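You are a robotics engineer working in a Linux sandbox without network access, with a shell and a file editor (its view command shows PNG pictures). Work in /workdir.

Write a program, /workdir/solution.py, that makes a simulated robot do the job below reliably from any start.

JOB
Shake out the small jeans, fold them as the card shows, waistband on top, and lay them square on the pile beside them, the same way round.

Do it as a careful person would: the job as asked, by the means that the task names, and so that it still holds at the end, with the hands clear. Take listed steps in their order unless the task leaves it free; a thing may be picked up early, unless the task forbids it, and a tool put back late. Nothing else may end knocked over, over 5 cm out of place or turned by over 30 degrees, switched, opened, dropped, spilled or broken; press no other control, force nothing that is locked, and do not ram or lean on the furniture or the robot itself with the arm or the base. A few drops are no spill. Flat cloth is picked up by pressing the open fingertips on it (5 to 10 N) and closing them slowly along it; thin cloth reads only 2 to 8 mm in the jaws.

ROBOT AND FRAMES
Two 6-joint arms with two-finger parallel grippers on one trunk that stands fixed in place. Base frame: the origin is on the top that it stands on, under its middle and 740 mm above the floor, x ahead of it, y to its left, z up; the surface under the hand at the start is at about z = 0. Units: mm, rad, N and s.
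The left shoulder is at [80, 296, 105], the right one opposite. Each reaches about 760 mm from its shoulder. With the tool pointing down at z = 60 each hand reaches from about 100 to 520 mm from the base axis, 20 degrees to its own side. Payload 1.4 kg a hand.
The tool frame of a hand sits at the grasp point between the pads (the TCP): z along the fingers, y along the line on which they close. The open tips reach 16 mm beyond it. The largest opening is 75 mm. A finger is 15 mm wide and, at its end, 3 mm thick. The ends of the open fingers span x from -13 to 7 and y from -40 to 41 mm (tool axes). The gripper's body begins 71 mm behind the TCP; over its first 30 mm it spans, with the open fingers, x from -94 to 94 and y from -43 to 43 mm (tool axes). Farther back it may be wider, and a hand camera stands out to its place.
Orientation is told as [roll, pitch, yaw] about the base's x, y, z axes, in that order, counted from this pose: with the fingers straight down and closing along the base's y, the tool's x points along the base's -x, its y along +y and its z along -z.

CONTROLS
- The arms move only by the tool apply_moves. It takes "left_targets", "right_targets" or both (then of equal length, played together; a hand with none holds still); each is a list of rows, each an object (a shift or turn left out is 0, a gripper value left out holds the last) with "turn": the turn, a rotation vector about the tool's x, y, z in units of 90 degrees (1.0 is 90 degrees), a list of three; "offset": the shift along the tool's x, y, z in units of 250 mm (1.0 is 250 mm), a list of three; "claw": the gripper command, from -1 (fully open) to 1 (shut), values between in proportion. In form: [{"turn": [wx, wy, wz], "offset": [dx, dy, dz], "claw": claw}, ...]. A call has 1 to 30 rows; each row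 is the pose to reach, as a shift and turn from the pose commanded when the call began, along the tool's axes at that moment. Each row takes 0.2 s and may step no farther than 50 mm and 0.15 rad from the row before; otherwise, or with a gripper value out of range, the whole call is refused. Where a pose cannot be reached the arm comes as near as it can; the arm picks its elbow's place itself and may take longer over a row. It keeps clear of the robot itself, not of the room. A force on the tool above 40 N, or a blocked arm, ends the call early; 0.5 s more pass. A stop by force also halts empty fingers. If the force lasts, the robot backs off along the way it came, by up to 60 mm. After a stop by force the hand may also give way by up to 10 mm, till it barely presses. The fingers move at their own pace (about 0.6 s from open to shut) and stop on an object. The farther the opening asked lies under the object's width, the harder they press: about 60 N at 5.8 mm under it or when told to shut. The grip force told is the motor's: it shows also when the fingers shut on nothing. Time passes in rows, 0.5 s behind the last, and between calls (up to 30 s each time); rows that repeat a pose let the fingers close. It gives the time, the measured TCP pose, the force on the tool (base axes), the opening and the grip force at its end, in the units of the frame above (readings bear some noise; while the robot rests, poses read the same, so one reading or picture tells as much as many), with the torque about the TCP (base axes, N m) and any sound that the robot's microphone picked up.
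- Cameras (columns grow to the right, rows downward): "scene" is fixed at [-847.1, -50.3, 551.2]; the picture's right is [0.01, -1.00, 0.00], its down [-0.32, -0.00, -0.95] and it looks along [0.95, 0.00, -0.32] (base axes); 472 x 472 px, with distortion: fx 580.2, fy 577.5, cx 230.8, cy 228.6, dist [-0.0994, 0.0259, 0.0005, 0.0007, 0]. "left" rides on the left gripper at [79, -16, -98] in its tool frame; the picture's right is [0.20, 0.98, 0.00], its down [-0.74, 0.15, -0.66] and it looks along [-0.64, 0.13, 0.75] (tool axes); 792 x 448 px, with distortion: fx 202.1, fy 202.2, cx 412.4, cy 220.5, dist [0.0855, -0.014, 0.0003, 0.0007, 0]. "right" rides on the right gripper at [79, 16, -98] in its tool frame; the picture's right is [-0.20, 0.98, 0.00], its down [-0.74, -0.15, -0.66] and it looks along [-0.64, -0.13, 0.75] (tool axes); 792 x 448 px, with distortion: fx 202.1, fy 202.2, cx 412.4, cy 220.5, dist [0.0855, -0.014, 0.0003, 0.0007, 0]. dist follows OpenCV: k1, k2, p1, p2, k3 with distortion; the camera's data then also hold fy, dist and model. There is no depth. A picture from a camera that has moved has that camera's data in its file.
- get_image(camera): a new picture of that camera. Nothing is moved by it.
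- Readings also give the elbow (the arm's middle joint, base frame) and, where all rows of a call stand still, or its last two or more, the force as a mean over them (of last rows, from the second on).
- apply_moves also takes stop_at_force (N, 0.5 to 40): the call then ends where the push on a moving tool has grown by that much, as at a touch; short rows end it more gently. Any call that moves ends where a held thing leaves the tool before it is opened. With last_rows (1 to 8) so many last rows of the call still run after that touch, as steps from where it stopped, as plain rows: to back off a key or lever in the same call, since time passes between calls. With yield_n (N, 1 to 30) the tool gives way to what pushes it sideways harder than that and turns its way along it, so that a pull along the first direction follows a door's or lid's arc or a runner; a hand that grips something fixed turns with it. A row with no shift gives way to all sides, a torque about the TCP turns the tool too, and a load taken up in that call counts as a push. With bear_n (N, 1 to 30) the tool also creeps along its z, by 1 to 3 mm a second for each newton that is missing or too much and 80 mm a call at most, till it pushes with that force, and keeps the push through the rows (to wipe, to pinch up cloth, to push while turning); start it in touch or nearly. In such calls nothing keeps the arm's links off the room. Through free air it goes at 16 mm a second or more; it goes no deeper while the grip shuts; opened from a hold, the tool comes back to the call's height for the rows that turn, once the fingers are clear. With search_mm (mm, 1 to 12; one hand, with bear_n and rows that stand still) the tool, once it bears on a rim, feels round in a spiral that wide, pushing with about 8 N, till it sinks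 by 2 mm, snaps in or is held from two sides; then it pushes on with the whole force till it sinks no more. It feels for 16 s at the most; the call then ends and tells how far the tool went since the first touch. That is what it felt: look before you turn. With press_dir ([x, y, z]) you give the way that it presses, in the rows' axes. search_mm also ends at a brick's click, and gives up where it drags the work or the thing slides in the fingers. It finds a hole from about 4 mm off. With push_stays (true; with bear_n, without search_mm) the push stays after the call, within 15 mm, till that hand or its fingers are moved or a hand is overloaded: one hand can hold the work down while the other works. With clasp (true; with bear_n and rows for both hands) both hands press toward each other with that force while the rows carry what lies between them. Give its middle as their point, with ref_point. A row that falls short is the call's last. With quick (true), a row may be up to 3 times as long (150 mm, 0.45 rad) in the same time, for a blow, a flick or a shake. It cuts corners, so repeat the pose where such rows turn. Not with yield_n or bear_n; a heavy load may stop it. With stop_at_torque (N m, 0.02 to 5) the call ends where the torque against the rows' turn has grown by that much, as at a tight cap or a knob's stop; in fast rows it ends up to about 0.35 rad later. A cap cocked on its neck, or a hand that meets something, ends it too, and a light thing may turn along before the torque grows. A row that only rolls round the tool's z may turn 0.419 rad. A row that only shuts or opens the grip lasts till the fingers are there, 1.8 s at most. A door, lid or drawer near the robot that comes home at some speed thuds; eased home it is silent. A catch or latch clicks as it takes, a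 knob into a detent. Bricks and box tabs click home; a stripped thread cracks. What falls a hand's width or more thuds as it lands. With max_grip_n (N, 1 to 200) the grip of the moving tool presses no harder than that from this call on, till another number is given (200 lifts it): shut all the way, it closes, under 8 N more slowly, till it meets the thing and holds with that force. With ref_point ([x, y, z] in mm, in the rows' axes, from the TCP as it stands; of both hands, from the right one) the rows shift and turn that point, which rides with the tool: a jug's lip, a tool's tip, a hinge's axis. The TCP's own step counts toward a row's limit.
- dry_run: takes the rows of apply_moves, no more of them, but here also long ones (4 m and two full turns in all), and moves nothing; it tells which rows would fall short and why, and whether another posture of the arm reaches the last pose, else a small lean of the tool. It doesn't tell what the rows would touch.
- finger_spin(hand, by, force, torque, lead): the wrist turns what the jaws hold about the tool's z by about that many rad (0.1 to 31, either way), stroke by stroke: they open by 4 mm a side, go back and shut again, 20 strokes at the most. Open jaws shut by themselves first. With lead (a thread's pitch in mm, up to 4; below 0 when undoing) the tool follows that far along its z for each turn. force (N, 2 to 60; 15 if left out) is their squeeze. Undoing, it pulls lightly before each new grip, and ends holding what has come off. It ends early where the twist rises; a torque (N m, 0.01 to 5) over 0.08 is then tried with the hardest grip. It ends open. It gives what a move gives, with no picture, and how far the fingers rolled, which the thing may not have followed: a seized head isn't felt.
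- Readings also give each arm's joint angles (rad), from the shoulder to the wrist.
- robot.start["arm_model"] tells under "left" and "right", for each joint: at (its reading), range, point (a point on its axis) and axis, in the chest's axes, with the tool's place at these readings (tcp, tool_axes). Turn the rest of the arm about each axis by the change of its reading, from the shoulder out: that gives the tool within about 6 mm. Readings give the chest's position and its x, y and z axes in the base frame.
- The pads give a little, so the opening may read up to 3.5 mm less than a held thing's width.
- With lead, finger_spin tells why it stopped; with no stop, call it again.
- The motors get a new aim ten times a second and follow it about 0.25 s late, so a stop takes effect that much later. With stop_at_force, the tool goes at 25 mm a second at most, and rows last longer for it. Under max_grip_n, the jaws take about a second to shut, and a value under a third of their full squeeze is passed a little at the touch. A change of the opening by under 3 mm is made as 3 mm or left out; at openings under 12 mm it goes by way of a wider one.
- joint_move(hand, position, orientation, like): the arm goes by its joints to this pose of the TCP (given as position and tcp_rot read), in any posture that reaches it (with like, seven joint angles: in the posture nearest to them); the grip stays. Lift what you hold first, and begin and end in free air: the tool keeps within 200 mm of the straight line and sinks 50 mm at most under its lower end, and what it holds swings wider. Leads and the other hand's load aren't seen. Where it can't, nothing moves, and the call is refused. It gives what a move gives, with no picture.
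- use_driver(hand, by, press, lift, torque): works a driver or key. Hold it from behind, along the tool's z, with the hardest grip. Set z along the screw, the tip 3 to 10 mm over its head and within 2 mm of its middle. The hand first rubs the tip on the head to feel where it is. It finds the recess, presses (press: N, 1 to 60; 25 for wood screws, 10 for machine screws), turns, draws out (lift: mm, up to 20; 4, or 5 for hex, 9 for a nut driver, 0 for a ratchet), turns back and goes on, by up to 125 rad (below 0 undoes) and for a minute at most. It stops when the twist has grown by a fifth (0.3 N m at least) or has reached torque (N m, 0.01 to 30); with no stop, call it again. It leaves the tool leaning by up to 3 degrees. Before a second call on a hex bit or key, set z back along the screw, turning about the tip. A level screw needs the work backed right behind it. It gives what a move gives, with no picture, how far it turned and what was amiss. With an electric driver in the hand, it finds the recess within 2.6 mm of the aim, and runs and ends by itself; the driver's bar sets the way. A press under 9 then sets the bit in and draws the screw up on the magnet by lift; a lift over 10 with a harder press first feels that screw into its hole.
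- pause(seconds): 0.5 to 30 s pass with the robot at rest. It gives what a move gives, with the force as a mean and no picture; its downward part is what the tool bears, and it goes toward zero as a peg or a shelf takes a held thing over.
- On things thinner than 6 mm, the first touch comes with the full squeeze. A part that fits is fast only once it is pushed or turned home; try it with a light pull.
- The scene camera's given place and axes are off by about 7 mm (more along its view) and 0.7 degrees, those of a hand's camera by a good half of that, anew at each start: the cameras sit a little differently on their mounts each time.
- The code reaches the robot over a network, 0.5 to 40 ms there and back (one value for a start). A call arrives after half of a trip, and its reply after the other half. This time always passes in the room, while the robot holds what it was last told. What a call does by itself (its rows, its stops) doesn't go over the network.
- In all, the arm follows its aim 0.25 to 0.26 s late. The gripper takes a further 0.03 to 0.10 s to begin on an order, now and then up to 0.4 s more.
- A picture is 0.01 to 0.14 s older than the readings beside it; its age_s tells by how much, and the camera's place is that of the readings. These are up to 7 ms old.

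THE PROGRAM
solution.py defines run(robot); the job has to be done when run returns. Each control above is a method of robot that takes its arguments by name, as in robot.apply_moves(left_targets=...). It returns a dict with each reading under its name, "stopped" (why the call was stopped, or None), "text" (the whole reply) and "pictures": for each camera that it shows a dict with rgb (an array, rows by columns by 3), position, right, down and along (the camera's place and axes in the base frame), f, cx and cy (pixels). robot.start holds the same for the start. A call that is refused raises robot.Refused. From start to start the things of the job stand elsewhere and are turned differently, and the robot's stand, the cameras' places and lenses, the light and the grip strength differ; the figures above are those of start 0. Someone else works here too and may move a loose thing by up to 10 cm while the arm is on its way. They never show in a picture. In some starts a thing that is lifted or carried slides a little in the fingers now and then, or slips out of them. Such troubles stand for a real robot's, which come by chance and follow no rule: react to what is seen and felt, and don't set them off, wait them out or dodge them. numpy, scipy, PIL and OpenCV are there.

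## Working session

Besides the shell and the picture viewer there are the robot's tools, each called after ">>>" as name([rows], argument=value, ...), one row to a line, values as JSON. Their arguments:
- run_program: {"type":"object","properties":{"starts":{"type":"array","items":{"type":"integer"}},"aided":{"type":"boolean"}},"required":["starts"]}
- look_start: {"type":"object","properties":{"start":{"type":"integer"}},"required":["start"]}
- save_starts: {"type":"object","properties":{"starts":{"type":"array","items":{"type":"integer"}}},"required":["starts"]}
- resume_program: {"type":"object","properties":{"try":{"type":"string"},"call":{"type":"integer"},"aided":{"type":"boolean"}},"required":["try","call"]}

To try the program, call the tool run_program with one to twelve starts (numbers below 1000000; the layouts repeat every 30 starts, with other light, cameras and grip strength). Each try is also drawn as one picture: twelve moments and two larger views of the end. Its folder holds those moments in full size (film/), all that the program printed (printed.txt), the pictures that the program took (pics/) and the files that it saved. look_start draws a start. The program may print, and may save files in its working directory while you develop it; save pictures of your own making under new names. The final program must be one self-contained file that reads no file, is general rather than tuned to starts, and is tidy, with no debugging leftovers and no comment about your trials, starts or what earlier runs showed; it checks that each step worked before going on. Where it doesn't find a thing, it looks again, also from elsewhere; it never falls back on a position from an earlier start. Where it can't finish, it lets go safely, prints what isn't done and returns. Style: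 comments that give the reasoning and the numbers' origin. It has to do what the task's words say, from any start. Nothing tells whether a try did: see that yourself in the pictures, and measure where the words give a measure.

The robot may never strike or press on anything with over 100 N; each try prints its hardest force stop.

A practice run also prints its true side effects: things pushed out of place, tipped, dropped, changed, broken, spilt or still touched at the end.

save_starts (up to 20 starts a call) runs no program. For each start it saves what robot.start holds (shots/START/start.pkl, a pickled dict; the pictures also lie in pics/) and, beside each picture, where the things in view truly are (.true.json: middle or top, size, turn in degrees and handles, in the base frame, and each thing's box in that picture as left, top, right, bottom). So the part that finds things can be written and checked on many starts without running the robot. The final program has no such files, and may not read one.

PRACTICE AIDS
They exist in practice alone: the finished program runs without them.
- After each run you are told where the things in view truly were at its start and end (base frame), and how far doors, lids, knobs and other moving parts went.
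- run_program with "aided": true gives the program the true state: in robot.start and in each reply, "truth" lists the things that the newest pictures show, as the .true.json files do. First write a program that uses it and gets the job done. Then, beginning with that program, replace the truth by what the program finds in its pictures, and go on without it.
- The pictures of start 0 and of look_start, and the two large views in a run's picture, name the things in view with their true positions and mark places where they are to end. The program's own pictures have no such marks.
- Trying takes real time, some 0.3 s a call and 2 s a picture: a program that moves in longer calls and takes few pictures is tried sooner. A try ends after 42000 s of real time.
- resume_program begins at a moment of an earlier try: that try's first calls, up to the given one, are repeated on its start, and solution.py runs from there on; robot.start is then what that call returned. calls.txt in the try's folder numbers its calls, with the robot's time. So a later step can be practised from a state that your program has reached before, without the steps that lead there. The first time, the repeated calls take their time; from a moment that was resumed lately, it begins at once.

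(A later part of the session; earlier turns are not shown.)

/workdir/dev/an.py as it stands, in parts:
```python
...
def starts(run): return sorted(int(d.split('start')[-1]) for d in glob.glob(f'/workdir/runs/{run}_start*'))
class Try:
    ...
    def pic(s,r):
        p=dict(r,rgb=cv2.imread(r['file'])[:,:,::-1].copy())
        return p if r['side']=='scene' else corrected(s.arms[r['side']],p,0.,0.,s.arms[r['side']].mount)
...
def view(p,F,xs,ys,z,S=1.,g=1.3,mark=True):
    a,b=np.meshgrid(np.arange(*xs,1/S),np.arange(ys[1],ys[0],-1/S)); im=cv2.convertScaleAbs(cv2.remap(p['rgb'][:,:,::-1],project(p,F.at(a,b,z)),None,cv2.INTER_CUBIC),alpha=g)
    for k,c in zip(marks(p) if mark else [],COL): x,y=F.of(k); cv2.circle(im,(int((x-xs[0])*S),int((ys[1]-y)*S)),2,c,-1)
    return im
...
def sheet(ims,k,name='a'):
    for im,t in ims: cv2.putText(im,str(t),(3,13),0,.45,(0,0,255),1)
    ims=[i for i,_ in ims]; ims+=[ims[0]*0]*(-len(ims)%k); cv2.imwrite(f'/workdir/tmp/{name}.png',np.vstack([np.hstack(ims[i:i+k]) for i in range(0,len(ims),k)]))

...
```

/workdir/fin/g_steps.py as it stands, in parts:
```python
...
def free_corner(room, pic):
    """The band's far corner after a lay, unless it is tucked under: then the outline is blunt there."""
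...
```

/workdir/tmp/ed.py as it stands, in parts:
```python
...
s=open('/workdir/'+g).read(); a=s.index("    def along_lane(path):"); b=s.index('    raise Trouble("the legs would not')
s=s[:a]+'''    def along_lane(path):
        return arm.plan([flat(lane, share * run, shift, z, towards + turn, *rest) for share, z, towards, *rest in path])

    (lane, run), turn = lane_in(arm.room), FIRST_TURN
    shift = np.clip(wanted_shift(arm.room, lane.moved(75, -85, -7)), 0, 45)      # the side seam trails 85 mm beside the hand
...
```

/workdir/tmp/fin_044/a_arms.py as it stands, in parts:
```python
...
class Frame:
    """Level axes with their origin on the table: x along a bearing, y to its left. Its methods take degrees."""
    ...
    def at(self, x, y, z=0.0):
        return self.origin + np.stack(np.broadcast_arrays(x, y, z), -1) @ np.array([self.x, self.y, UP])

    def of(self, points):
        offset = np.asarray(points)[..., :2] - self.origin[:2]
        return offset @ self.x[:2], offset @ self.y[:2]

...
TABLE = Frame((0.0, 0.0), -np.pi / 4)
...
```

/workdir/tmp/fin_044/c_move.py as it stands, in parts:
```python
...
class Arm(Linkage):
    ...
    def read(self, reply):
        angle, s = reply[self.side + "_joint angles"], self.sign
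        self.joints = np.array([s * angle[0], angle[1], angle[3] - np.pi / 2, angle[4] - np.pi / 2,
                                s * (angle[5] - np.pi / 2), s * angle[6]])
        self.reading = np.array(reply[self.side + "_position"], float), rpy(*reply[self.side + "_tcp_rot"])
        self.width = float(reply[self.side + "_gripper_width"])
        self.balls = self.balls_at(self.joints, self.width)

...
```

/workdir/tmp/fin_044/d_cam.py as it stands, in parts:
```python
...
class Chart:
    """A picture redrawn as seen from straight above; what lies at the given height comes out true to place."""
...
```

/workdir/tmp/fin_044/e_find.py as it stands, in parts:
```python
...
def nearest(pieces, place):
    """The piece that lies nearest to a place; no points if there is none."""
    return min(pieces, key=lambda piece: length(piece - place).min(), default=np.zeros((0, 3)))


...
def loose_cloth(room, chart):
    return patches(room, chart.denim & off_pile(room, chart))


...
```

```bash
cd /workdir; cat fin/c_move.py fin/f_grip.py; cat dev/tail.py; cat dev/mk.sh
```

```text
# ------------------------------------------------------------------ moving
ROW_MM, ROW_RAD = 49.0, 0.147       # just under the longest row allowed
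PEEK = 14.0                         # an opening at which the fingers hide little of the hand's picture
STIFFNESS = np.array([80e3, 80e3, 80e3, 10e3, 10e3, 10e3])      # of the soft joints, N mm per rad of lag


class Arm(Linkage):
    """One arm of the robot. It is commanded by joint angles, so that every row is within reach."""

    def __init__(self, robot, room, side):
        super().__init__(side)
        self.robot, self.room, self.other = robot, room, None
        self.read(robot.start)
        self.aim, self.opening = self.joints, FULL_OPEN
        self.sent = self.reading            # the pose that the next rows count from
        self.cast = None                    # how blue the camera shows the bare table
        self.first_picture = dict(robot.start["pictures"][side], side=side, joints=self.joints)

    def read(self, reply):
        angle, s = reply[self.side + "_joint angles"], self.sign
        self.joints = np.array([s * angle[0], angle[1], angle[3] - np.pi / 2, angle[4] - np.pi / 2,
                                s * (angle[5] - np.pi / 2), s * angle[6]])
        self.reading = np.array(reply[self.side + "_position"], float), rpy(*reply[self.side + "_tcp_rot"])
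        self.width = float(reply[self.side + "_gripper_width"])
        self.balls = self.balls_at(self.joints, self.width)

    @property
    def tip(self):
        return self.tip_at(self.joints)

    @property
    def here(self):
        """The knot at which a way from the present aim begins."""
        return Knot(self.tip_at(self.aim), self.pose_at(self.aim)[1], 2, 5)

    def plan(self, knots):
        return plan(self, [self.here] + knots, start=self.aim)[1:]

    def row_sizes(self, q, mm=ROW_MM, rad=ROW_RAD):
        """How many rows each step of a joint path is worth."""
        p, R = self.reading_at(q)
        turns = rotvec(np.swapaxes(R[:-1], 1, 2) @ R[1:])
        return np.maximum(length(np.diff(p, axis=0)) / mm, length(turns) / rad)

    def paced(self, postures, mm=45.0):
        """Even rows from the present aim through these postures."""
        q = np.vstack([self.aim, *postures])
        fine = np.vstack([q[:1]] + [np.linspace(a, b, 21)[1:] for a, b in zip(q, q[1:])])
        gone = np.r_[0, self.row_sizes(fine, mm, 0.94 * ROW_RAD).cumsum()]
        marks = np.linspace(0, gone[-1], max(int(np.ceil(gone[-1])), 1) + 1)[1:]
        return list(np.stack([np.interp(marks, gone, joint) for joint in fine.T], -1))

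    def play(self, goals, quick=False):
        """Go through postures, or pairs of a posture and an opening, a row each; steps too long are split."""
        rows = [np.r_[self.aim, self.opening]]
        for goal in goals:
            goal = np.r_[goal] if isinstance(goal, tuple) else np.r_[goal, rows[-1][6]]
            before = np.r_[rows[-1][:6], goal[6]]
            size = 8 * self.row_sizes(np.linspace(before[:6], goal[:6], 9)).max() / (3 if quick else 1)
            rows += list(np.linspace(before, goal, max(int(np.ceil(size)), 1) + 1)[1:])
        rows = np.array(rows[1:])
        while len(rows):        # a call takes 30 rows, and its turns are ambiguous from half a turn on
            turned = length(rotvec(self.sent[1].T @ self.reading_at(rows[:30, :6])[1]))
            n = np.argmax(np.r_[turned > 2.7, True])
            done = self.send(rows[:n], quick)
            rows = rows[done:]
            if done < n:
                return self.play([(row[:6], row[6]) for row in rows], quick)

    def send(self, rows, quick):
        """One call. Returns how many of its rows were done."""
        p0, R0 = self.sent
        targets = [{"offset": (R0.T @ (p - p0) / 250).tolist(), "turn": (rotvec(R0.T @ R) / (np.pi / 2)).tolist(),
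                    "claw": float(np.clip(1 - 2 * opening / FULL_OPEN, -1, 1))}
                   for p, R, opening in zip(*self.reading_at(rows[:, :6]), rows[:, 6])]
        reply = self.robot.apply_moves(**{self.side + "_targets": targets}, **({"quick": True} if quick else {}))
        self.read(reply)
        # A row that the robot cuts short ends the call; the rest can follow if the hand is still near its way.
        early = re.search(r"row (\d+)", reply["stopped"] or reply["text"].partition("out of reach")[2])
        done = int(early[1]) if early else len(rows)
        self.aim, self.opening = rows[done - 1, :6], rows[done - 1, 6]
        self.sent = self.reading_at(self.aim)
        fault = reply["stopped"] or (early and length(self.tip - self.tip_at(self.aim)) > 70 and "out of reach")
        if not fault:
            return done
        self.aim, self.sent = self.joints, self.reading
        if "held thing left" in fault:      # also said of cloth that merely gives way; the jaws' width will tell
            return done - 1
        raise Trouble("the %s arm was stopped (%s)" % (self.side, fault))

    def follow(self, legs, mm=45.0, trim=(0.0, 0.0)):
        """Go along the legs of a way at so many mm a row. The trim (see settle) changes evenly on the way."""
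        q = np.vstack(legs)
        self.play(self.paced([q + np.linspace(trim[0] + np.zeros(6), trim[1], len(q) + 1)[1:]], mm))

    def way_to(self, goal, opening, floor=85.0):
        """Rows of a free way to a posture, with the fingers over floor (the heap is 75 mm high)."""
        return [(q, opening) for q in self.paced(free_way(self, self.aim, np.asarray(goal, float), floor))]

    def go(self, goal):
        if not np.allclose(self.aim, goal):
            self.play(self.way_to(goal, PEEK))

    def squeeze(self, opening):
        """Work the jaws alone; such a row lasts till the fingers are there."""
        self.play([(self.aim, opening)])

    def settle(self, tries=2):
        """The soft joints rest off their aim: aim beyond till they read what was asked. Returns that trim."""
        wanted = self.aim
        for _ in range(tries):
            if length(self.tip - self.tip_at(wanted)) > 2.0:
                self.play([self.aim + 0.85 * (wanted - self.joints)] * 2)
        return self.aim - wanted

    def pressing(self, q, force):
        """The aim at which a hand that rests in this posture pushes down with this force."""
        levers = (self.tip_at(q + 1e-4 * np.eye(6)) - self.tip_at(q))[:, 2] / 1e-4
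        return np.clip(q - force * levers / STIFFNESS, Q_LOW - 0.04, Q_HIGH + 0.04)

    def picture(self):
        """A new picture, with the camera's pose corrected by what is known of the arm's bias."""
        pic = dict(self.robot.get_image(camera=self.side)["pictures"][self.side], side=self.side, joints=self.joints)
        return dict(corrected(self, pic, 0.0, 0.0, self.mount), cast=self.cast)


# ------------------------------------------------------------------ gripping
# A way to pinch cloth off the table. One fingertip presses on it at the spot, at this height, and stays there. The
# other begins an opening away along the spot's x, lower by drop (tilting the tool by up to so many degrees), and
# sweeps the cloth in. The hand stands still once the jaws are a bunch apart. hand turns the tool about the grip.
Grip = namedtuple("Grip", "spot height opening drop tilt bunch force hand")


def jaws(grip, width, above=0.0, weights=100.0, slack=0.5, tilt=None):
    """The knot for a grip's jaws at this width."""
    if tilt is None:
        tilt = min(np.degrees(np.arcsin(min(grip.drop / width, 1.0))), grip.tilt)
    turn = grip.spot.closing(0, -tilt)
    return Knot(grip.spot.at(0, 0, grip.height + above) + turn[:, 1] * width / 2, turn @ grip.hand, weights, slack)


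def closing(grip):
    """Openings and knots that shut a grip slowly; the fingers trail their order by 3 mm."""
    return [(w, jaws(grip, max(w + 3, grip.bunch))) for w in np.r_[np.arange(grip.opening - 8, 0, -8.0), 0.0, 0.0]]


def touch_down(arm, q, force):
    """From just above a posture, come down to it and press. Returns the trim found on the way."""
    trim = arm.settle()
    arm.play([arm.shifted(q, 10 * UP) + trim, q + trim, arm.pressing(q + trim, force - 1)])
    return trim


def stroke(arm, postures, openings, force):
    """Work the jaws while the fingertips press. A slight wiggle keeps each row from waiting for the fingers."""
    arm.play([(arm.pressing(arm.shifted(q, 0.7 * (-1) ** k * arm.pose_at(q)[1][:, 0]), force), opening)
              for k, (q, opening) in enumerate(zip(postures, openings))])


def lifting(grip):
    return [jaws(grip, grip.bunch, 5, 30, 1), jaws(grip, grip.bunch, 45, 5, 2)]


def pinch(arm, grip, chart, then, thickness=1.5):
    """Make a grip and return the way on, up and through the knots then.

    Returns None if the cloth has left its place in the chart, or if the jaws don't get this thickness of it.
    """
    down = [jaws(grip, grip.opening, *how) for how in ((85, (4, 1, 1), 4), (40, 20, 1), (0, 60, 1))]
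    way = plan(arm, down + lifting(grip) + then)
    openings, knots = zip(*closing(grip))
    q = steer(arm, [jaws(grip, grip.opening), *knots], way[2][-1])
    arm.play(arm.way_to(way[0][-1], PEEK, 70.0))
    if changed(chart, Chart(arm.picture(), chart.height), grip.spot.origin) > 0.08:
        return None
    arm.play([(way[1][-1], grip.opening)] + [arm.shifted(q[0], 22 * UP)] * 2)
    trim = touch_down(arm, q[0], grip.force)
    stroke(arm, q[1:] + trim, openings, grip.force)
    if arm.width > thickness:
        return way[3:]
    # Back the way the jaws came: opened on the spot, a finger might slide under the cloth and hook it.
    arm.play([(arm.shifted(q[0] + trim, up * UP), 40) for up in (8, 14, 40, 70)])
    return None


def let_go(arm, way, opening, mm=30.0):
    """Ease off, open the jaws and leave along a way."""
    arm.play([(arm.shifted(arm.aim, 5 * UP), opening)] * 2 + arm.paced(way, mm))


def backing_off(knot):
    """Knots that draw the fingers out along themselves, so that they drag nothing, and then up."""
    tip, turn = knot.tip, knot.turn
    return [Knot(tip - back * turn[:, 2] + up * UP, turn, weights, slack)
            for back, up, weights, slack in ((20, 6, 3, 2), (75, 15, 3, 2), (75, 75, 0.3, 6))]


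def check_hold(arm):
    if arm.width < 1.2:     # shut on nothing, the jaws read 0; one layer of denim reads 2
        raise Trouble("the jeans slipped out of the hand")


def shake(arm):
    """Two quick dips of a hand's breadth drop the creases out of what hangs from the hand."""
    high, low = arm.aim, arm.shifted(arm.aim, -70 * UP)
    arm.play([low, low, high, high] * 2 + [high] * 2, quick=True)
    check_hold(arm)




# ================================================================== development only
import os, sys, time, pickle, traceback
T0=time.time(); LOG=open('log.txt','w'); REC=[]; ARMS={}; STATE={'t':0,'cpu':time.process_time()}
START=int(os.getcwd().split('start')[-1].split('_')[0]); N=START//30%12
def log(*a): print(*a,file=LOG,flush=True)
STEPS='survey peel take_corner spread join_corners halve hoist grip_flat draw_out fold_waist_back lay_on_pile smooth_down slide inspect after_run give_up run'.split()
def where():
    f=sys._getframe(1); names=[]
    while f:
        names.append(f.f_code.co_name); f=f.f_back
    k=min(names.index(s) for s in STEPS if s in names)
    sub=[n for n in names[:k] if n in('shake','stroke','let_go','touch_down','pinch','look_at_jeans','look_at_pile','sighted','look_for')]
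    return names[k]+('.'+sub[-1 if 'look' in sub[0] else 0] if sub else '')
def I(*v): return np.round(np.hstack(v)).astype(int).tolist()
def uvz(p,F=TABLE): p=np.r_[p,0][:3]; return I(*F.of(p),p[2])
def show(v):
    if isinstance(v,Frame): return 'F%s@%.0f'%(uvz(v.origin)[:2],np.degrees(v.angle-TABLE.angle))
    if isinstance(v,np.ndarray): return str(uvz(v)) if v.shape==(3,) else 'pts%d'%(len(v)*4)
    if isinstance(v,tuple): return '('+' '.join(map(show,v))+')'
    return '%.3g'%v if isinstance(v,(float,int,np.number)) else str(v) if v is None else type(v).__name__
def dump():
    pickle.dump((REC,{s:(a.bias,a.shift,a.mount) for s,a in ARMS.items()}),open('rec.pkl','wb'))
class Spy:
    def __init__(s,robot): s.r=robot; s.start=robot.start; s.Refused=robot.Refused
    def apply_moves(s,**k):
        cpu=time.process_time()-STATE['cpu']; r=s.r.apply_moves(**k); STATE.update(last=r,cpu=time.process_time(),used=cpu); return r
    def get_image(s,camera,extra=''):
        r=s.r.get_image(camera=camera); T=r.get('truth') or []; t=([t for t in T if t['name']=='small jeans'] or [None])[0]; R=ARMS['right']; tag=where()+extra
        REC.append(dict(r['pictures'][camera],rgb=None,side=camera,joints=ARMS[camera].joints if camera in ARMS else None,tag=tag,truth=t,pile=[k for k in T if k['name'].startswith('folded')],tip=R.tip,width=R.width,turn=R.pose_at(R.joints)[1]))
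        log('PIC',len(REC)-1,tag,camera,'tip',uvz(R.tip),'w',R.width,*([[uvz(k) for k in t['own_corners']+[t['neck']]],'top',t['top_z']] if t else [])); dump()
        return r
def snap(extra,*cams):
    for c in cams or ('left',): ARMS['right'].robot.get_image(c,'+'+extra)
def wrap(owner,name,after):
    f=owner[name] if isinstance(owner,dict) else getattr(owner,name)
    def g(*a,**k):
        r=f(*a,**k); v=after(r,*a,**k); return r if v is None else v[0]
    owner.__setitem__(name,g) if isinstance(owner,dict) else setattr(owner,name,g)
G=globals()
wrap(Arm,'__init__',lambda r,a,*_:ARMS.__setitem__(a.side,a))
_send=Arm.send
def send(a,rows,quick):
    try: return _send(a,rows,quick)
    finally:
        L=STATE['last']; log('  move',where(),a.side[0],len(rows),'t',L['t'],'cpu %.1f'%STATE['used'],'wall',round(time.time()-T0),'tip',uvz(a.tip),'err',I(np.array(uvz(a.tip))-uvz(a.tip_at(rows[-1,:6]))),'F',I(L[a.side+'_force']),'w',a.width,L['stopped'] or '',*[l for l in L['text'].split('\n') if 'reach' in l or 'sound' in l or 'heard' in l])
Arm.send=send
def planned(way,arm,knots,start=None):
    q=np.array([l[-1] for l in way]); R=arm.pose_at(q)[1]
    log('  plan',where(),'gap',I(arm.room.clearance(arm,np.vstack(way),12.).min()),'tip',I(length(arm.tip_at(q)-[k.tip for k in knots])),'turn',['/'.join(map(str,I(np.degrees(np.arccos(np.clip((r*k.turn).sum(0),-1,1)))))) for r,k in zip(R,knots)])
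wrap(G,'plan',planned)
for n in 'find_card find_pile pile_top heap_axes find_corner opening_angle changed free_corner find_legs lane_in outermost find_band'.split()+G.get('MORE',[]):
    if n in G: wrap(G,n,lambda r,*a,n=n,**k:log('SEE',n,show(r)))
wrap(G,'calibrate',lambda r,a,*_:log('CAL',a.side,r is not None,np.degrees(a.bias).round(1),a.shift.round(1)))
wrap(G,'stroke',lambda r,a,q,w,f:(log('HELD',where(),a.width),snap('shut','right'))[2:] or None)
wrap(G,'shake',lambda r,a:snap('hang','left','scene'))
wrap(Arm,'follow',lambda r,a,*_,**k:snap('f') if a.side=='right' else None)
wrap(G,'let_go',lambda r,*a:snap('free'))
_run=run
def run(robot):
    try:
        _run(Spy(robot))
        if 'after_run' in G: after_run()
    except Exception:
        log(traceback.format_exc()); print('crash',traceback.format_exc().split('\n')[-2])
    dump()
#!/bin/bash
# usage: mk.sh [dev parts] -> solution.py from fin/*.py and the dev parts
cd /workdir; cat fin/*.py > solution.py; for f in "$@"; do cat dev/$f.py >> solution.py; done; python3 -m py_compile solution.py
```

```bash
cd /workdir; cat fin/d_cam.py fin/e_find.py
```

```text
# ------------------------------------------------------------------ seeing
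# What the hand hides of the right camera's picture with the jaws at PEEK (pixels); the left one is its mirror image.
HAND_OUTLINE = np.array([(390, 196), (430, 180), (508, 280), (526, 330), (562, 328), (562, 448), (284, 448),
                         (284, 360), (330, 328), (334, 293)])


def axes_of(pic):
    return np.array([pic["right"], pic["down"], pic["along"]], float)


def pixels(pic, sights):
    """Where directions in the camera's axes fall in its picture; those behind or far beside it fall outside."""
    depth = sights[..., 2]
    x, y = sights[..., 0] / np.maximum(depth, 1e-6), sights[..., 1] / np.maximum(depth, 1e-6)
    k1, k2, p1, p2, k3 = pic["dist"]
    r2 = x * x + y * y
    g = 1 + r2 * (k1 + r2 * (k2 + r2 * k3))
    u = pic["f"] * (x * g + 2 * p1 * x * y + p2 * (r2 + 2 * x * x)) + pic["cx"]
    v = pic["fy"] * (y * g + p1 * (r2 + 2 * y * y) + 2 * p2 * x * y) + pic["cy"]
    return np.where(((depth < 1) | (r2 > 4.4))[..., None], -1e4, np.stack([u, v], -1))      # the lens model ends at 4.4


def unhidden(side, shape):
    """Where a hand's picture shows the room."""
    free = np.zeros(shape[:2], np.uint8)
    free[2:-2, 2:-2] = 1
    return cv2.fillPoly(free, [HAND_OUTLINE * [-1, 1] + [825, 0] if side == "left" else HAND_OUTLINE], 0)


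def sampled(pic, points):
    """The colours that a picture shows at a grid of places, and which of them it sees."""
    rgb = cv2.GaussianBlur(pic["rgb"].astype(np.float32), (0, 0), 0.6)
    uv = pixels(pic, (points - pic["position"]) @ axes_of(pic).T).astype(np.float32)
    seen = cv2.remap(unhidden(pic["side"], rgb.shape), uv, None, cv2.INTER_NEAREST) > 0
    return cv2.remap(rgb, uv, None, cv2.INTER_LINEAR), seen


class Chart:
    """A picture redrawn as seen from straight above; what lies at the given height comes out true to place."""
    CELL = 2.0
    POINTS = TABLE.at(*np.meshgrid(np.arange(-200, 1000, CELL), np.arange(-280, 500, CELL), indexing="ij"))

    def __init__(self, pic, height):
        self.height, self.eye = height, pic["position"]
        self.rgb, self.seen = sampled(pic, self.POINTS + height * UP)
        self.seen &= length((self.POINTS - pic["position"])[..., :2]) < 2.0 * pic["position"][2]    # not too slanting
        # Blue against red, counted from the light table's, doesn't change with shade or colour cast.
        blue, light = np.log((self.rgb[..., 2] + 8) / (self.rgb[..., 0] + 8)), self.rgb.sum(-1)
        if not self.seen.any():
            raise Trouble("the camera doesn't show the table")
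        self.cast = pic.get("cast") or np.median(blue[self.seen & (light >= np.percentile(light[self.seen], 70))])
        self.blue = blue - self.cast
        self.light = light / (np.percentile(light[self.seen], 80) + 1)
        # Denim has 0.3 to 0.6; closing bridges its yellow stitches.
        self.denim = ndimage.binary_closing(self.seen & (ndimage.gaussian_filter(self.blue, 0.7) > 0.14), iterations=2)


def viewpoint(arm, points, avoid=()):
    """A posture from which the hand's camera sees all these points, from as near and as steeply as it can."""
    lens = arm.robot.start["pictures"][arm.side]
    free = ndimage.distance_transform_edt(unhidden(arm.side, lens["rgb"].shape))

    def merit(q):
        place, axes = arm.camera_on(*arm.pose_at(q))
        sight = points - place[:, None]
        far, uv = length(sight), pixels(lens, sight @ np.swapaxes(axes, 1, 2))
        margin = ndimage.map_coordinates(free, [uv[..., 1], uv[..., 0]], order=0)
        balls, radii = arm.balls_at(q)
        balls = balls[:, None, 16:] - place[:, None, None]
        along = np.clip((balls * sight[:, :, None]).sum(-1) / far[..., None] ** 2, 0, 1)
        hidden = (length(balls - along[..., None] * sight[:, :, None]) < radii[16:]).any(-1)
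        sharp = (sight[..., 2] / far) ** 2 * 400 / np.maximum(far, 220)
        value = (np.clip(margin / 20, 0, 1) * ~hidden * (3 + sharp)).mean(-1) - 0.1 * abs(q - arm.aim).max(-1)
        for taken in avoid:
            value -= np.maximum(1 - length(place - taken) / 120, 0)
        return np.where(arm.room.clearance(arm, q, PEEK, 110.0) > 22, value, -9)

    rng = np.random.default_rng(0)
    q = rng.uniform([-1.0, -1.2, -1.0, -1.6, -1.2, -1.95], [1.0, 0.8, 1.0, -0.12, 1.2, 1.95], (2500, 6))
    q[:, 0] += bearing(points.mean(0) - arm.base)
    for spread in (0.3, 0.2, 0.1):
        best = q[np.argsort(-merit(q))[:12]]
        q = np.vstack([best, np.repeat(best, 50, 0) + rng.normal(0, spread, (600, 6))])
        q = np.clip(q, Q_LOW + 0.03, Q_HIGH - 0.03)
    return q[merit(q).argmax()]


def look_for(arm, points, find, name):
    """What find makes of a picture of these points. While it gives None, the hand looks again from elsewhere."""
    places = []
    for _ in range(3):
        arm.go(viewpoint(arm, points, places))
        pic = arm.picture()
        found = find(pic)
        if found is not None:
            return found
        places.append(pic["position"])
        points = points + 0.3 * (points - points.mean(0))
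    raise Trouble("%s was not found" % name)


# ------------------------------------------------------------------ calibration
# The hand lies degrees from where it is read, which is centimetres in a picture from 40 cm. The table's mottling
# must look the same from every posture; that gives the joints' hidden angles, and so the true camera and fingertips.
def corrected(arm, pic, bias, shift, mount):
    """A picture as told by the robot, with its camera where a further bias and shift and this mount put it."""
    p0, R0 = arm.reading_at(pic["joints"])
    p1, R1 = arm.pose_at(pic["joints"] + bias)
    off = arm.camera_on(p1 + shift + R1 @ mount[:3], R1)[0] - arm.camera_on(p0, R0)[0]
    right, down, along = axes_of(pic) @ (R1 @ rotmat(mount[3:]) @ R0.T).T
    return dict(pic, position=pic["position"] + off, right=right, down=down, along=along)


def mottling(chart):
    """The fine pattern of the bare table, and where it shows."""
    light = np.log(chart.light + 0.03)
    bare = chart.seen & (ndimage.gaussian_filter(light, 1) > -0.4) & (abs(ndimage.gaussian_filter(chart.blue, 1.5)) < 0.07)
    bare = cv2.erode(bare.astype(np.float32), np.ones((9, 9)))
    fine, broad = (cv2.GaussianBlur(light * bare, (0, 0), s) / (cv2.GaussianBlur(bare, (0, 0), s) + 1e-4)
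                   for s in (1.2, 4))
    spots = (fine - broad) * bare
    return np.clip(spots / (np.sqrt((spots ** 2).sum() / (bare.sum() + 1)) + 1e-6), -3, 3).astype(np.float32), bare


def same_spots(first, second, search, half=20):
    """Pairs of places where two mottlings show the same patch of table; search and half count cells."""
    (a, a_bare), (b, b_bare), pairs, wide = first, second, [], half + search
    for i in range(wide, a.shape[0] - wide, half):
        for j in range(wide, a.shape[1] - wide, half):
            patch = np.s_[i - half:i + half + 1, j - half:j + half + 1]
            if min(a_bare[patch].mean(), b_bare[patch].mean()) < 0.5:
                continue
            fit = cv2.matchTemplate(b[i - wide:i + wide + 1, j - wide:j + wide + 1], a[patch], cv2.TM_CCORR_NORMED)
            r, c = np.unravel_index(fit.argmax(), fit.shape)
            if fit[r, c] > 0.35 and 0 < r < 2 * search and 0 < c < 2 * search:
                dr, dc = ((v[0] - v[2]) / (2 * (v[0] + v[2]) - 4 * v[1] - 1e-9)
                          for v in (fit[r - 1:r + 2, c], fit[r, c - 1:c + 2]))
                off = (r + dr - search) * TABLE.x + (c + dc - search) * TABLE.y
                pairs.append([Chart.POINTS[i, j], Chart.POINTS[i, j] + Chart.CELL * off])
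    return np.reshape(pairs, (-1, 2, 3))


def calibrate(arm, pics, known=()):
    """Find an arm's bias from pictures taken before any was known; returns them corrected, or None.

    The first picture is the one from the start. Corrected pictures of the other hand tie the two arms together.
    """
    home = pics[0]["joints"]
    level = 4.0 if known else 1e-3
    # How large each unknown may be, by the robot's description: degrees at the wrist, millimetres elsewhere.
    spread = np.r_[1e-4, 0.008, 0.008, 0.05, 0.05, 0.05, level, level, 4.0, [2.0] * 3, [0.005] * 3]

    def model(x):
        # The fingertips are read nearly right where the arm starts, which ties the chart to the base.
        x = x * spread
        return x[:6], arm.pose_at(home)[0] - arm.pose_at(home + x[:6])[0] + x[6:9], x[9:]

    def views(x):
        return [corrected(arm, pic, *model(x)) for pic in pics] + list(known)

    def on_table(pic, sights):
        d = sights @ axes_of(pic)
        return (pic["position"] - d * pic["position"][2] / d[:, 2:])[:, :2]

    def gaps(x):
        now = views(x)
        return np.concatenate([on_table(now[i], a) - on_table(now[j], b) for i, j, a, b in links])

    def misfit(x, scale):
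        g = gaps(x) / scale
        size = length(g)[:, None] + 1e-9
        return np.r_[0.5 * (g / size * np.sqrt(np.log1p(size ** 2))).ravel(), x]      # false pairs count little

    x = np.zeros(len(spread))
    for search, scales in ((32, (12.0, 4.0)), (10, (2.5,)), (5, (1.5,))):
        now, links = views(x), []
        patterns = [mottling(Chart(pic, 0.0)) for pic in now]
        for i, j in ((i, j) for i in range(len(now)) for j in range(min(i, len(pics)))):
            pairs = same_spots(patterns[i], patterns[j], search)
            links.append((i, j, *((pairs[:, k] - now[n]["position"]) @ axes_of(now[n]).T for k, n in enumerate((i, j)))))
        if sum(len(link[2]) for link in links) < 25:
            return None
        for scale in scales:
            x = least_squares(misfit, x, args=(scale,), max_nfev=30).x
    if np.median(length(gaps(x))) > 4.0:        # a good fit leaves about a cell
        return None
    now = views(x)
    arm.bias, arm.shift, arm.mount = model(x)
    arm.cast = np.median([Chart(pic, 0.0).cast for pic in now[1:4]])      # close views may show too little of the table
    return now[:len(pics)]


# ------------------------------------------------------------------ finding things
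def agreement(pics, points, contrast):
    """How well pictures from different places agree on the marks at a grid of points; only a true surface scores."""
    marks = []
    for pic in pics:
        rgb, seen = sampled(pic, points)
        light = np.log(rgb[..., 0] + 10)
        spots = cv2.GaussianBlur(light, (0, 0), 0.8) - cv2.GaussianBlur(light, (0, 0), 2.0)
        marks.append(np.tanh(spots / contrast) * ndimage.binary_erosion(seen, iterations=4, border_value=1))
    return np.sum(marks, 0) ** 2 - np.square(marks).sum(0)


def find_card(pics):
    """The card: the leaning plane on which the pictures agree about its print."""
    def columns(foot, cell):
        x, s = np.meshgrid(np.arange(-400, 400, cell), np.arange(0, CARD_TOP / np.cos(CARD_LEAN), cell))
        return x[0], agreement(pics, foot.at(x, s * np.sin(CARD_LEAN), s * np.cos(CARD_LEAN)), 0.15).sum(0)

    foot = TABLE.moved(380, 240)        # the middle of the back of the table
    for cell, step, n in ((8.0, 16.0, 6), (4.0, 5.0, 2)):
        feet = [foot.moved(0, i * step, j * step / 4.4) for i in range(-n, n + 1) for j in range(-n, n + 1)]
        foot = max(feet, key=lambda f: columns(f, cell)[1].sum())
    x, score = columns(foot, cell)
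    first, last = (x[np.argmax(np.cumsum(score) > share * score.sum())] for share in (0.06, 0.94))
    if 280 < last - first < 460:        # the print fills most of its width, but is not quite centred
        return Card(foot.moved((first + last) / 2 + 15, 0), CARD_HALF + 20)


def patches(room, denim):
    """The points of each piece of denim that lies in front of the card, whose print is blue too."""
    denim = denim & (room.card.foot.of(Chart.POINTS)[1] < 20) & (length(Chart.POINTS) > MAST_FOOT)
    labels, n = ndimage.label(ndimage.binary_fill_holes(ndimage.binary_opening(denim, iterations=2)))
    pieces = [Chart.POINTS[labels == k + 1] for k in range(n)]
    return [piece for piece in pieces if area(piece) > 12000]       # a third of a folded pair


def area(points):
    return len(points) * Chart.CELL ** 2


def nearest(pieces, place):
    """The piece that lies nearest to a place; no points if there is none."""
    return min(pieces, key=lambda piece: length(piece - place).min(), default=np.zeros((0, 3)))


def off_pile(room, chart):
    """Where a chart doesn't show the pile, which, seen at a slant, hides more of the table than it stands on."""
    sights = (Chart.POINTS + chart.height * UP - chart.eye) / (chart.eye[2] - chart.height)
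    return np.all([room.pile_gap(chart.eye + sights * (chart.eye[2] - z)) > 12
                   for z in np.linspace(0, room.pile.top, 4)], 0)


def loose_cloth(room, chart):
    return patches(room, chart.denim & off_pile(room, chart))


def box(points):
    """The smallest rectangle round some points: axes at its middle with x along it, its length and its width."""
    middle, size, angle = cv2.minAreaRect(points[:, :2].astype(np.float32))
    return Frame(middle, np.radians(angle + 90 * (size[1] > size[0]))), max(size), min(size)


def outline(points, along):
    """Like box, for a packet that lies roughly along some axes; its middle line, not one edge, sets the direction."""
    x, y = along.of(points)
    marks = np.linspace(x.min() + 30, x.max() - 30, 12)
    middles = [np.percentile(y[abs(x - mark) < 4], [1, 99]).mean() for mark in marks]
    along = along.moved(0, 0, np.degrees(np.arctan(np.polyfit(marks, middles, 1)[0])))
    xs, ys = (np.percentile(v, [0.2, 99.8]) for v in along.of(points))
    return along.moved(xs.mean(), ys.mean()), np.ptp(xs), np.ptp(ys)


def squareness(points):
    return area(points) / np.prod(box(points)[1:])


def cloth_in(room, pics):
    """The pieces of denim on which most of the pictures agree, the squarest first."""
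    charts = [Chart(pic, 15.0) for pic in pics]
    agreed = 2 * np.sum([chart.denim for chart in charts], 0) > np.sum([chart.seen for chart in charts], 0)
    return sorted(patches(room, agreed & (TABLE.of(Chart.POINTS)[0] > 25)), key=squareness, reverse=True)


def find_pile(room, pic, near, top):
    """The pile that stands near a place, if its top lies at this height."""
    # What is denim both at the height of its top and of its foot is its plan, without the sides that the picture shows.
    chart = Chart(pic, top - 8)
    points = nearest(patches(room, chart.denim & Chart(pic, 8.0).denim), near)
    if room.pile and area(points) > 1.2 * room.pile.length * room.pile.width:       # the jeans lie close behind its edge
        points = points[room.pile_gap(points) < 5]
    if not len(points):
        return None
    middle, long, wide = box(points)
    if abs(long - FOLDED_LENGTH) > 45 or abs(wide - FOLDED_WIDTH) > 50:
        return None
    # The least blue spots are the yellow stitches and the label, and they crowd at the waistband.
    x, y = middle.of(Chart.POINTS)
    inner = (abs(x) < long / 2 - 14) & (abs(y) < wide / 2 - 45)
    stitches = x[inner & (chart.blue < np.percentile(chart.blue[inner], 4))]
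    return Pile(middle.moved(0, 0, 180 * (np.median(stitches) < 0)), long, wide, top)


def pile_top(pics, near):
    """The height at which the pictures agree on the stitches of the top pair."""
    x, y = np.meshgrid(np.arange(-150, 150, 2.5), np.arange(-150, 150, 2.5))
    return max(np.arange(30, 130, 3.0), key=lambda z: agreement(pics, Frame(near, 0).at(x, y, z), 0.05).sum())


def heap_axes(points):
    """Axes at the middle of the heap, with x pointing away from the leg that trails out of it."""
    middle = points.mean(0)
    far = length(points - middle)
    leg = points[(far > far.max() - 110) & (length(points - points[far.argmax()]) < 180)]
    return Frame(middle, bearing(middle - leg.mean(0)))


def outermost(points, direction, depth):
    far = points @ direction
    return points[far > far.max() - depth].mean(0)


def find_corner(points, guess, span, depth, doubt):
    """A corner of cloth within doubt of a guess, as axes: x along its straight edge, y into the cloth.

    The edge is fitted over a span of x; the corner is where a strip of this depth along the edge ends.
    """
    marks = np.arange(*span, 5.0)
    for _ in range(2):
        x, y = guess.of(points)
        rim = np.array([y[(abs(y) < doubt) & (abs(x - m) < 2.5)].min(initial=doubt) for m in marks]) - Chart.CELL / 2
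        a, b = least_squares(lambda k: k[0] + k[1] * marks - rim, [np.median(rim), 0], loss="cauchy", f_scale=2.0).x
        straight = np.mean((abs(a + b * marks - rim) < 4) & (abs(rim) < doubt - 4))
        guess = guess.moved(0, a, np.degrees(np.arctan(b)))
        x, y = guess.of(points)
        strip = x[(y > 4) & (y < depth) & (abs(x) < doubt)]
        if len(strip) < 10:
            return None
        end = np.percentile(strip, 2)
        guess = guess.moved(end, 0)
    if straight > 0.6 and abs(end) < doubt / 2:
        return guess


def opening_angle(points, corner):
    """The angle of a corner in degrees, from how much of a ring round it is cloth."""
    far = length(points - corner)
    return 360 * area(points[(far > 20) & (far < 55)]) / (np.pi * (55 ** 2 - 20 ** 2))


def find_band(chart, points, towards_fold):
    """Axes where the edge of the band, laid back on the legs, crosses their middle line; x points at the fold."""
    middle, long, _ = box(points)
    middle = middle.moved(0, 0, 180 * (middle.x @ towards_fold < 0))
    near = length(Chart.POINTS - middle.origin) < 110
    cells, blue = Chart.POINTS[near], chart.blue[near]

    def blueness(line):
        x, y = line.of(cells)
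        return blue[(abs(x) < 7) & (abs(y - 10) < 28)].mean()

    # Its two rows of yellow stitches, 20 mm inside the edge, make the least blue stripe across the cloth.
    lines = [middle.moved(x, 0, turn) for x in range(-50, 70, 2) for turn in range(-15, 16, 5)]
    scores = [blueness(line) for line in lines]
    if long < 2 * FOLDED_LENGTH and min(scores) < np.median(scores) - 0.05:
        edge = Frame(lines[np.argmin(scores)].origin, middle.angle).moved(-20, 0)
        middle, long, _ = outline(points[edge.of(points)[0] > 0], edge)
        return middle.moved(middle.of(edge.origin)[0], 0)


def changed(before, after, place):
    """The share of the table round a place that one chart shows bare and the other well inside the cloth."""
    both = before.seen & after.seen & (length(Chart.POINTS - place) < 150)
    wide, now = (ndimage.binary_dilation(chart.denim | ~chart.seen, iterations=6) for chart in (before, after))
    return (both & ((after.denim & ~wide) | (before.denim & ~now))).sum() / (both.sum() + 1)
```

```bash
cd /workdir; cat dev/d6.py; cat dev/an.py; cat dev/cl.py; ls runs | tail -5; ls runs/*045* | head -3; nproc
```

```text
# spread + over pictures sorted by the neck's curl in the hang
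exec(open('/workdir/dev/an.py').read())
rows=[]; W=150
for run in sys.argv[1:]:
  for st in starts(run):
    T=Try(run,st); e=T.find('lay_on_pile.look_at_jeans',0)
    if e is None: continue
    h=T.find('draw_out+hang',-1,'scene'); z=((marks(h)[4]-h['tip'])@h['turn'])[2]
    r=T.find('spread',-1,'left'); legs=T.frame('find_legs')
    a=view(T.pic(r),TABLE.moved(TABLE.of(r['tip'])[0],0),(-190,90),(-170,110),12,W/280)
    b=cv2.resize(cv2.convertScaleAbs(cv2.imread(T.find('join_corners',-1,'right')['file'])[::-1,::-1][188:448,300:560],alpha=1.5),(W,W))
    c=view(T.pic(e),legs,(160,440),(-60,220),20,W/280)
    rows.append((z,np.hstack([cv2.resize(k,(W,W)) for k in (a,b,c)]),f'{run[1:]}/{st} {z:.0f}'))
rows.sort(key=lambda r:r[0]); sheet([r[1:] for r in rows[:32]],4); sheet([r[1:] for r in rows[32:]],4,'b')
import sys,os,glob,pickle,re
for f in sorted(glob.glob('/workdir/fin/*.py')): exec(open(f).read())
np.set_printoptions(precision=1,suppress=True,linewidth=200)
def I(*v): return np.round(np.hstack(v)).astype(int).tolist()
def uvz(p,F=TABLE): p=np.r_[p,0][:3]; return I(*F.of(p),p[2])
def starts(run): return sorted(int(d.split('start')[-1]) for d in glob.glob(f'/workdir/runs/{run}_start*'))
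class Try:
    def __init__(s,run,st):
        s.d=f'/workdir/runs/{run}_start{st}'; s.st=st; s.rec,cal=pickle.load(open(s.d+'/rec.pkl','rb')); s.arms={}
        for k,v in cal.items(): a=s.arms[k]=Linkage(k); a.bias,a.shift,a.mount=v
        fs={c:sorted(glob.glob(f'{s.d}/pics/*_{c}.png'))[1:] for c in('left','right','scene')}
        for r in s.rec: r['file']=fs[r['side']].pop(0) if fs[r['side']] else None
        s.log=open(s.d+'/log.txt').read().split('\n'); s.room=Room()
        c=s.frame('find_card'); s.room.card=Card(c,230.) if c else s.room.card
        L=int(st)%30; s.pile=Frame([459,-445.] if L==0 else [529,-516.] if L in(8,12,20) else [494,-481.],np.pi/4); s.room.pile=Pile(s.pile,236,184,69)
    def frame(s,name,n=-1):
        m=[re.search(r'F\[(-?\d+), (-?\d+)\]@(-?[\d.]+)',l) for l in s.log if l.startswith('SEE '+name)]; m=[k for k in m if k]
        return TABLE.moved(*map(float,m[n].groups())) if m else None
    def find(s,tag,n=-1,cam=None):
        R=[r for r in s.rec if re.fullmatch(tag.replace('+','\\+'),r['tag']) and cam in(None,r['side'])]
        return R[n] if -len(R)<=n<len(R) else None
    def pic(s,r):
        p=dict(r,rgb=cv2.imread(r['file'])[:,:,::-1].copy())
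        return p if r['side']=='scene' else corrected(s.arms[r['side']],p,0.,0.,s.arms[r['side']].mount)
def project(p,P): return pixels(p,(P-p['position'])@axes_of(p).T).astype(np.float32)
COL=[(0,255,0),(255,255,0),(0,0,255),(255,0,255),(0,255,255)]
def marks(r): t=r['truth']; return [np.array(k) for k in t['own_corners']+[t['neck']]] if t else []
def view(p,F,xs,ys,z,S=1.,g=1.3,mark=True):
    a,b=np.meshgrid(np.arange(*xs,1/S),np.arange(ys[1],ys[0],-1/S)); im=cv2.convertScaleAbs(cv2.remap(p['rgb'][:,:,::-1],project(p,F.at(a,b,z)),None,cv2.INTER_CUBIC),alpha=g)
    for k,c in zip(marks(p) if mark else [],COL): x,y=F.of(k); cv2.circle(im,(int((x-xs[0])*S),int((ys[1]-y)*S)),2,c,-1)
    return im
def zoom(p,at,wh=(300,300),S=1.,g=1.3):
    d=at-p['position']; d/=length(d); x=np.cross(d,UP); x/=length(x); y=np.cross(d,x)
    a,b=np.meshgrid(np.arange(-wh[0]/2,wh[0]/2,1/S),np.arange(-wh[1]/2,wh[1]/2,1/S)); return cv2.convertScaleAbs(cv2.remap(p['rgb'][:,:,::-1],project(p,at+a[...,None]*x+b[...,None]*y),None,cv2.INTER_CUBIC),alpha=g)
def sheet(ims,k,name='a'):
    for im,t in ims: cv2.putText(im,str(t),(3,13),0,.45,(0,0,255),1)
    ims=[i for i,_ in ims]; ims+=[ims[0]*0]*(-len(ims)%k); cv2.imwrite(f'/workdir/tmp/{name}.png',np.vstack([np.hstack(ims[i:i+k]) for i in range(0,len(ims),k)]))

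def find_packet(room, pic):
    """Axes at the middle of the packet that lies on the pile, from a picture taken above it.

    Being higher, the packet hides the pile's edges at both ends and on the far side; those three edges are its own.
    """
    pile = room.pile
    points = nearest(patches(room, Chart(pic, pile.top + 36).denim), pile.middle.origin)
    x, y = pile.middle.of(points)
    across, along, near = np.arange(-55, 46, 10), np.arange(-90, 91, 10), np.sign(pile.middle.of(pic["position"])[1])
    ends = [(x[abs(y - mark) < 3].min(initial=0) + x[abs(y - mark) < 3].max(initial=0)) / 2 for mark in across]
    side = [near * ((near * y)[abs(x - mark) < 3].min(initial=0) + FOLDED_WIDTH / 2 - 3) for mark in along]
    (skew, ahead), (slope, aside) = np.polyfit(across, ends, 1), np.polyfit(along, side, 1)
    return pile.middle.moved(ahead, aside, np.degrees(slope - skew) / 2 - 2)      # the far side flares 4 degrees to the crotch


exec(open('/workdir/dev/an.py').read())
import json
class Clean:
    def __init__(s,run,st):
        s.d=f'/workdir/runs/{run}_start{st}'; s.files=[f for f in sorted(glob.glob(s.d+'/pics/*.png')) if '000_' not in f]
        s.sides=''.join('L' if 'left' in f else 'R' for f in s.files); s.room=Room()
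        L=int(st)%30; s.pile=Frame([459,-445.] if L==0 else [529,-516.] if L in(8,12,20) else [494,-481.],np.pi/4); s.room.pile=Pile(s.pile,236,184,69)
        k=s.sides.rindex('L'); s.after=k+1; j=k
        while s.sides[j]=='L': j-=1
        s.drags=list(range(j+1,k+1)); s.join=j
    def pic(s,i):
        f=s.files[i]; p={k:np.array(v) if isinstance(v,list) else v for k,v in json.load(open(f[:-3]+'json')).items()}
        return dict(p,rgb=cv2.imread(f)[:,:,::-1].copy(),side='left' if 'left' in f else 'right',truth=None)
045_start1237
045_start1268
045_start1299
045_start1330
045_start1361
runs/045_start1020:
calls.txt
film
2
```

```bash
cd /workdir; time python3 dev/d6.py 039 040 041 042 043 044 2>&1 | tail -3; python3 -c "
import cv2
for n in 'ab': print(cv2.imread('/workdir/tmp/%s.png'%n).shape)"
```

```text
(1200, 1800, 3)
(1500, 1800, 3)
real	0m3.681s
user	0m3.562s
sys	0m0.137s
```

View /workdir/tmp/a.png

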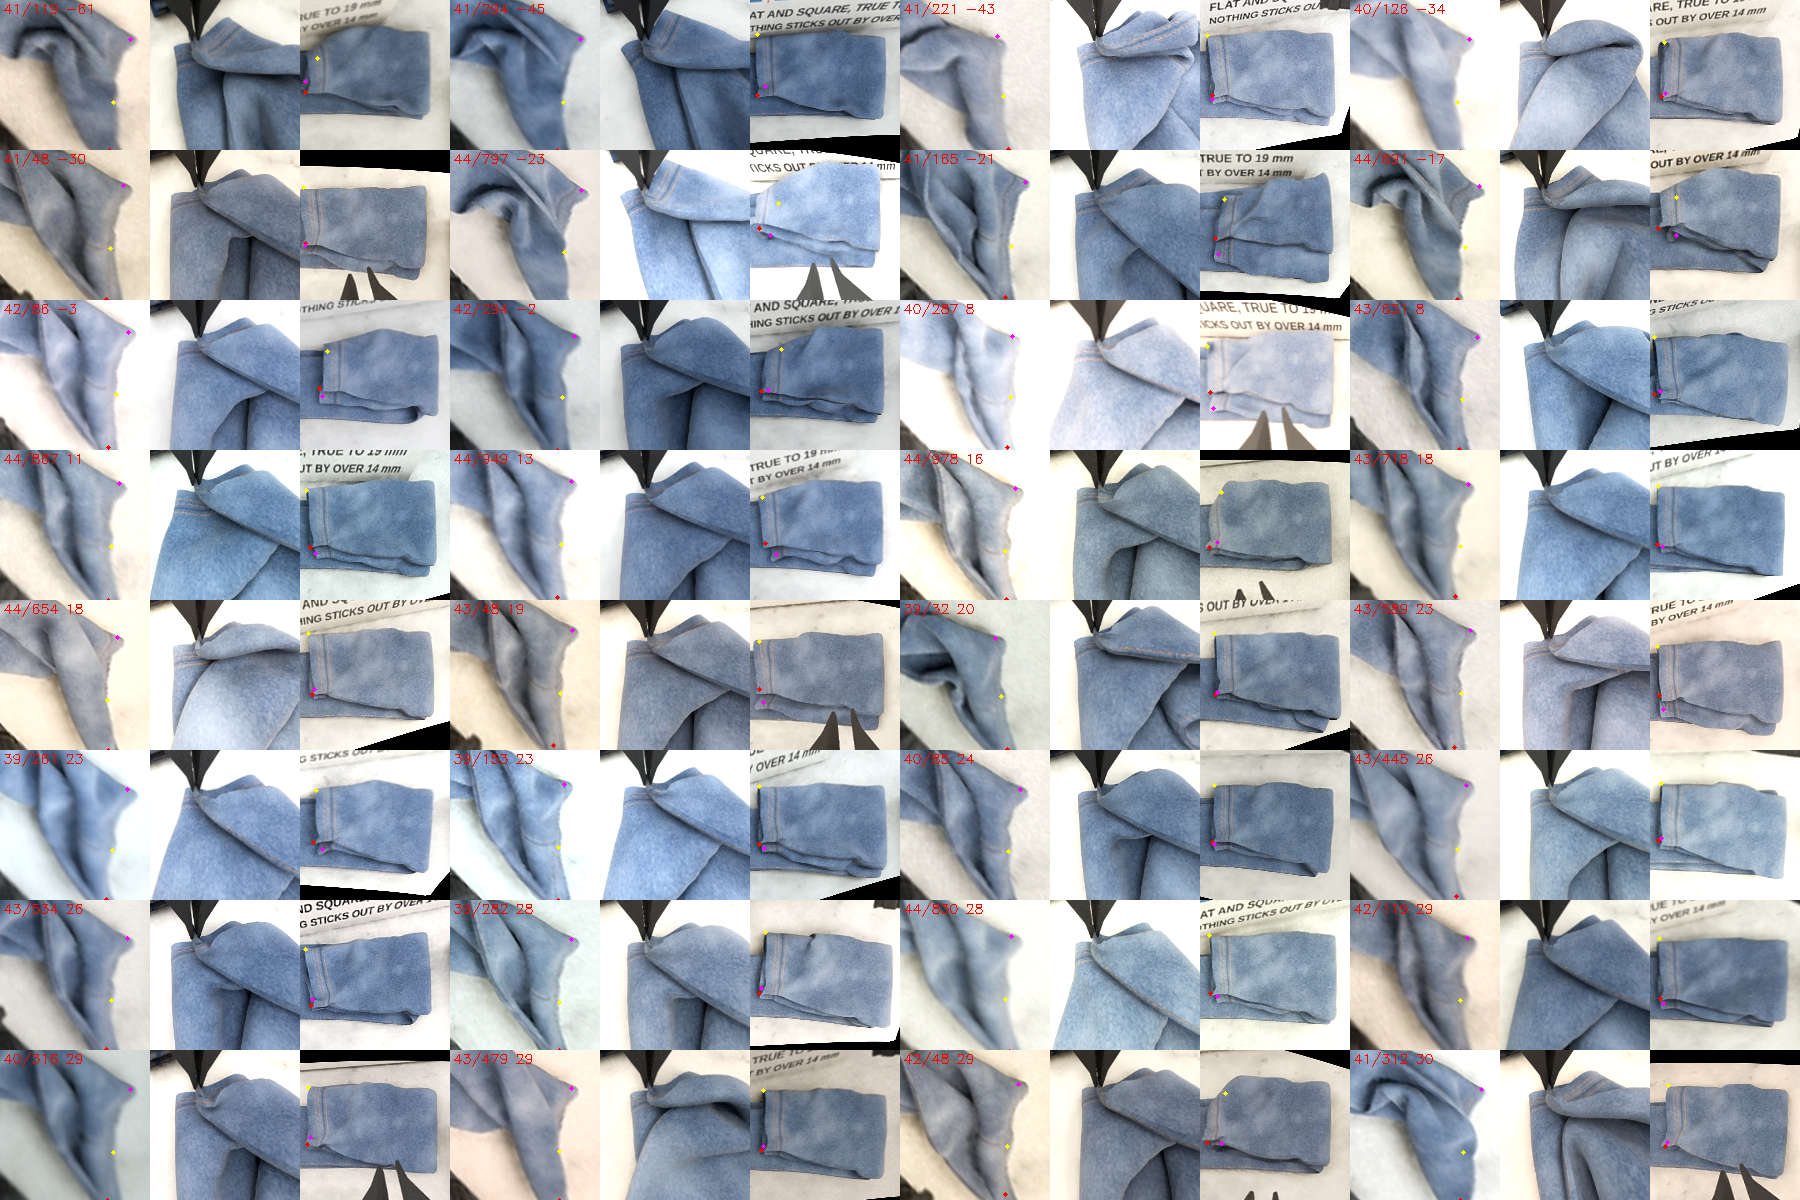

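```bash
cd /workdir; cat > dev/f1.py <<'E'
# all spreads: outline near the held corner
exec(open('/workdir/dev/an.py').read())
rows=[]; W=120
for run in sys.argv[1:]:
  for st in starts(run):
    T=Try(run,st)
    R=[r for r in T.rec if r['tag']=='spread' and r['side']=='left']
    for k,r in enumerate(R):
        p=T.pic(r); ch=Chart(p,9.); F=Frame(r['tip'],TABLE.angle)
        pts=nearest(loose_cloth(T.room,ch),F.at(-120,170)); x,y=F.of(pts)
        ok=free_corner(T.room,p) is not None
        w=[-x[abs(y-m)<3].min(initial=0) for m in (40,70,100,130)]
        a=view(p,F,(-220,60),(0,280),12,W/280,mark=False)
        rows.append((w[2],cv2.resize(a,(W,W)),f'{run[1:]}/{st}.{k}{"" if ok else "x"} {w[2]:.0f}',w))
rows.sort(key=lambda r:r[0]); print(len(rows)); 
for r in rows: cv2.putText(r[1],r[2],(1,115),0,.36,(0,0,255),1)
sheet([(r[1],'') for r in rows],15)
E
python3 dev/f1.py 037 038 039 040 041 042 043 044
```

```text
96
```

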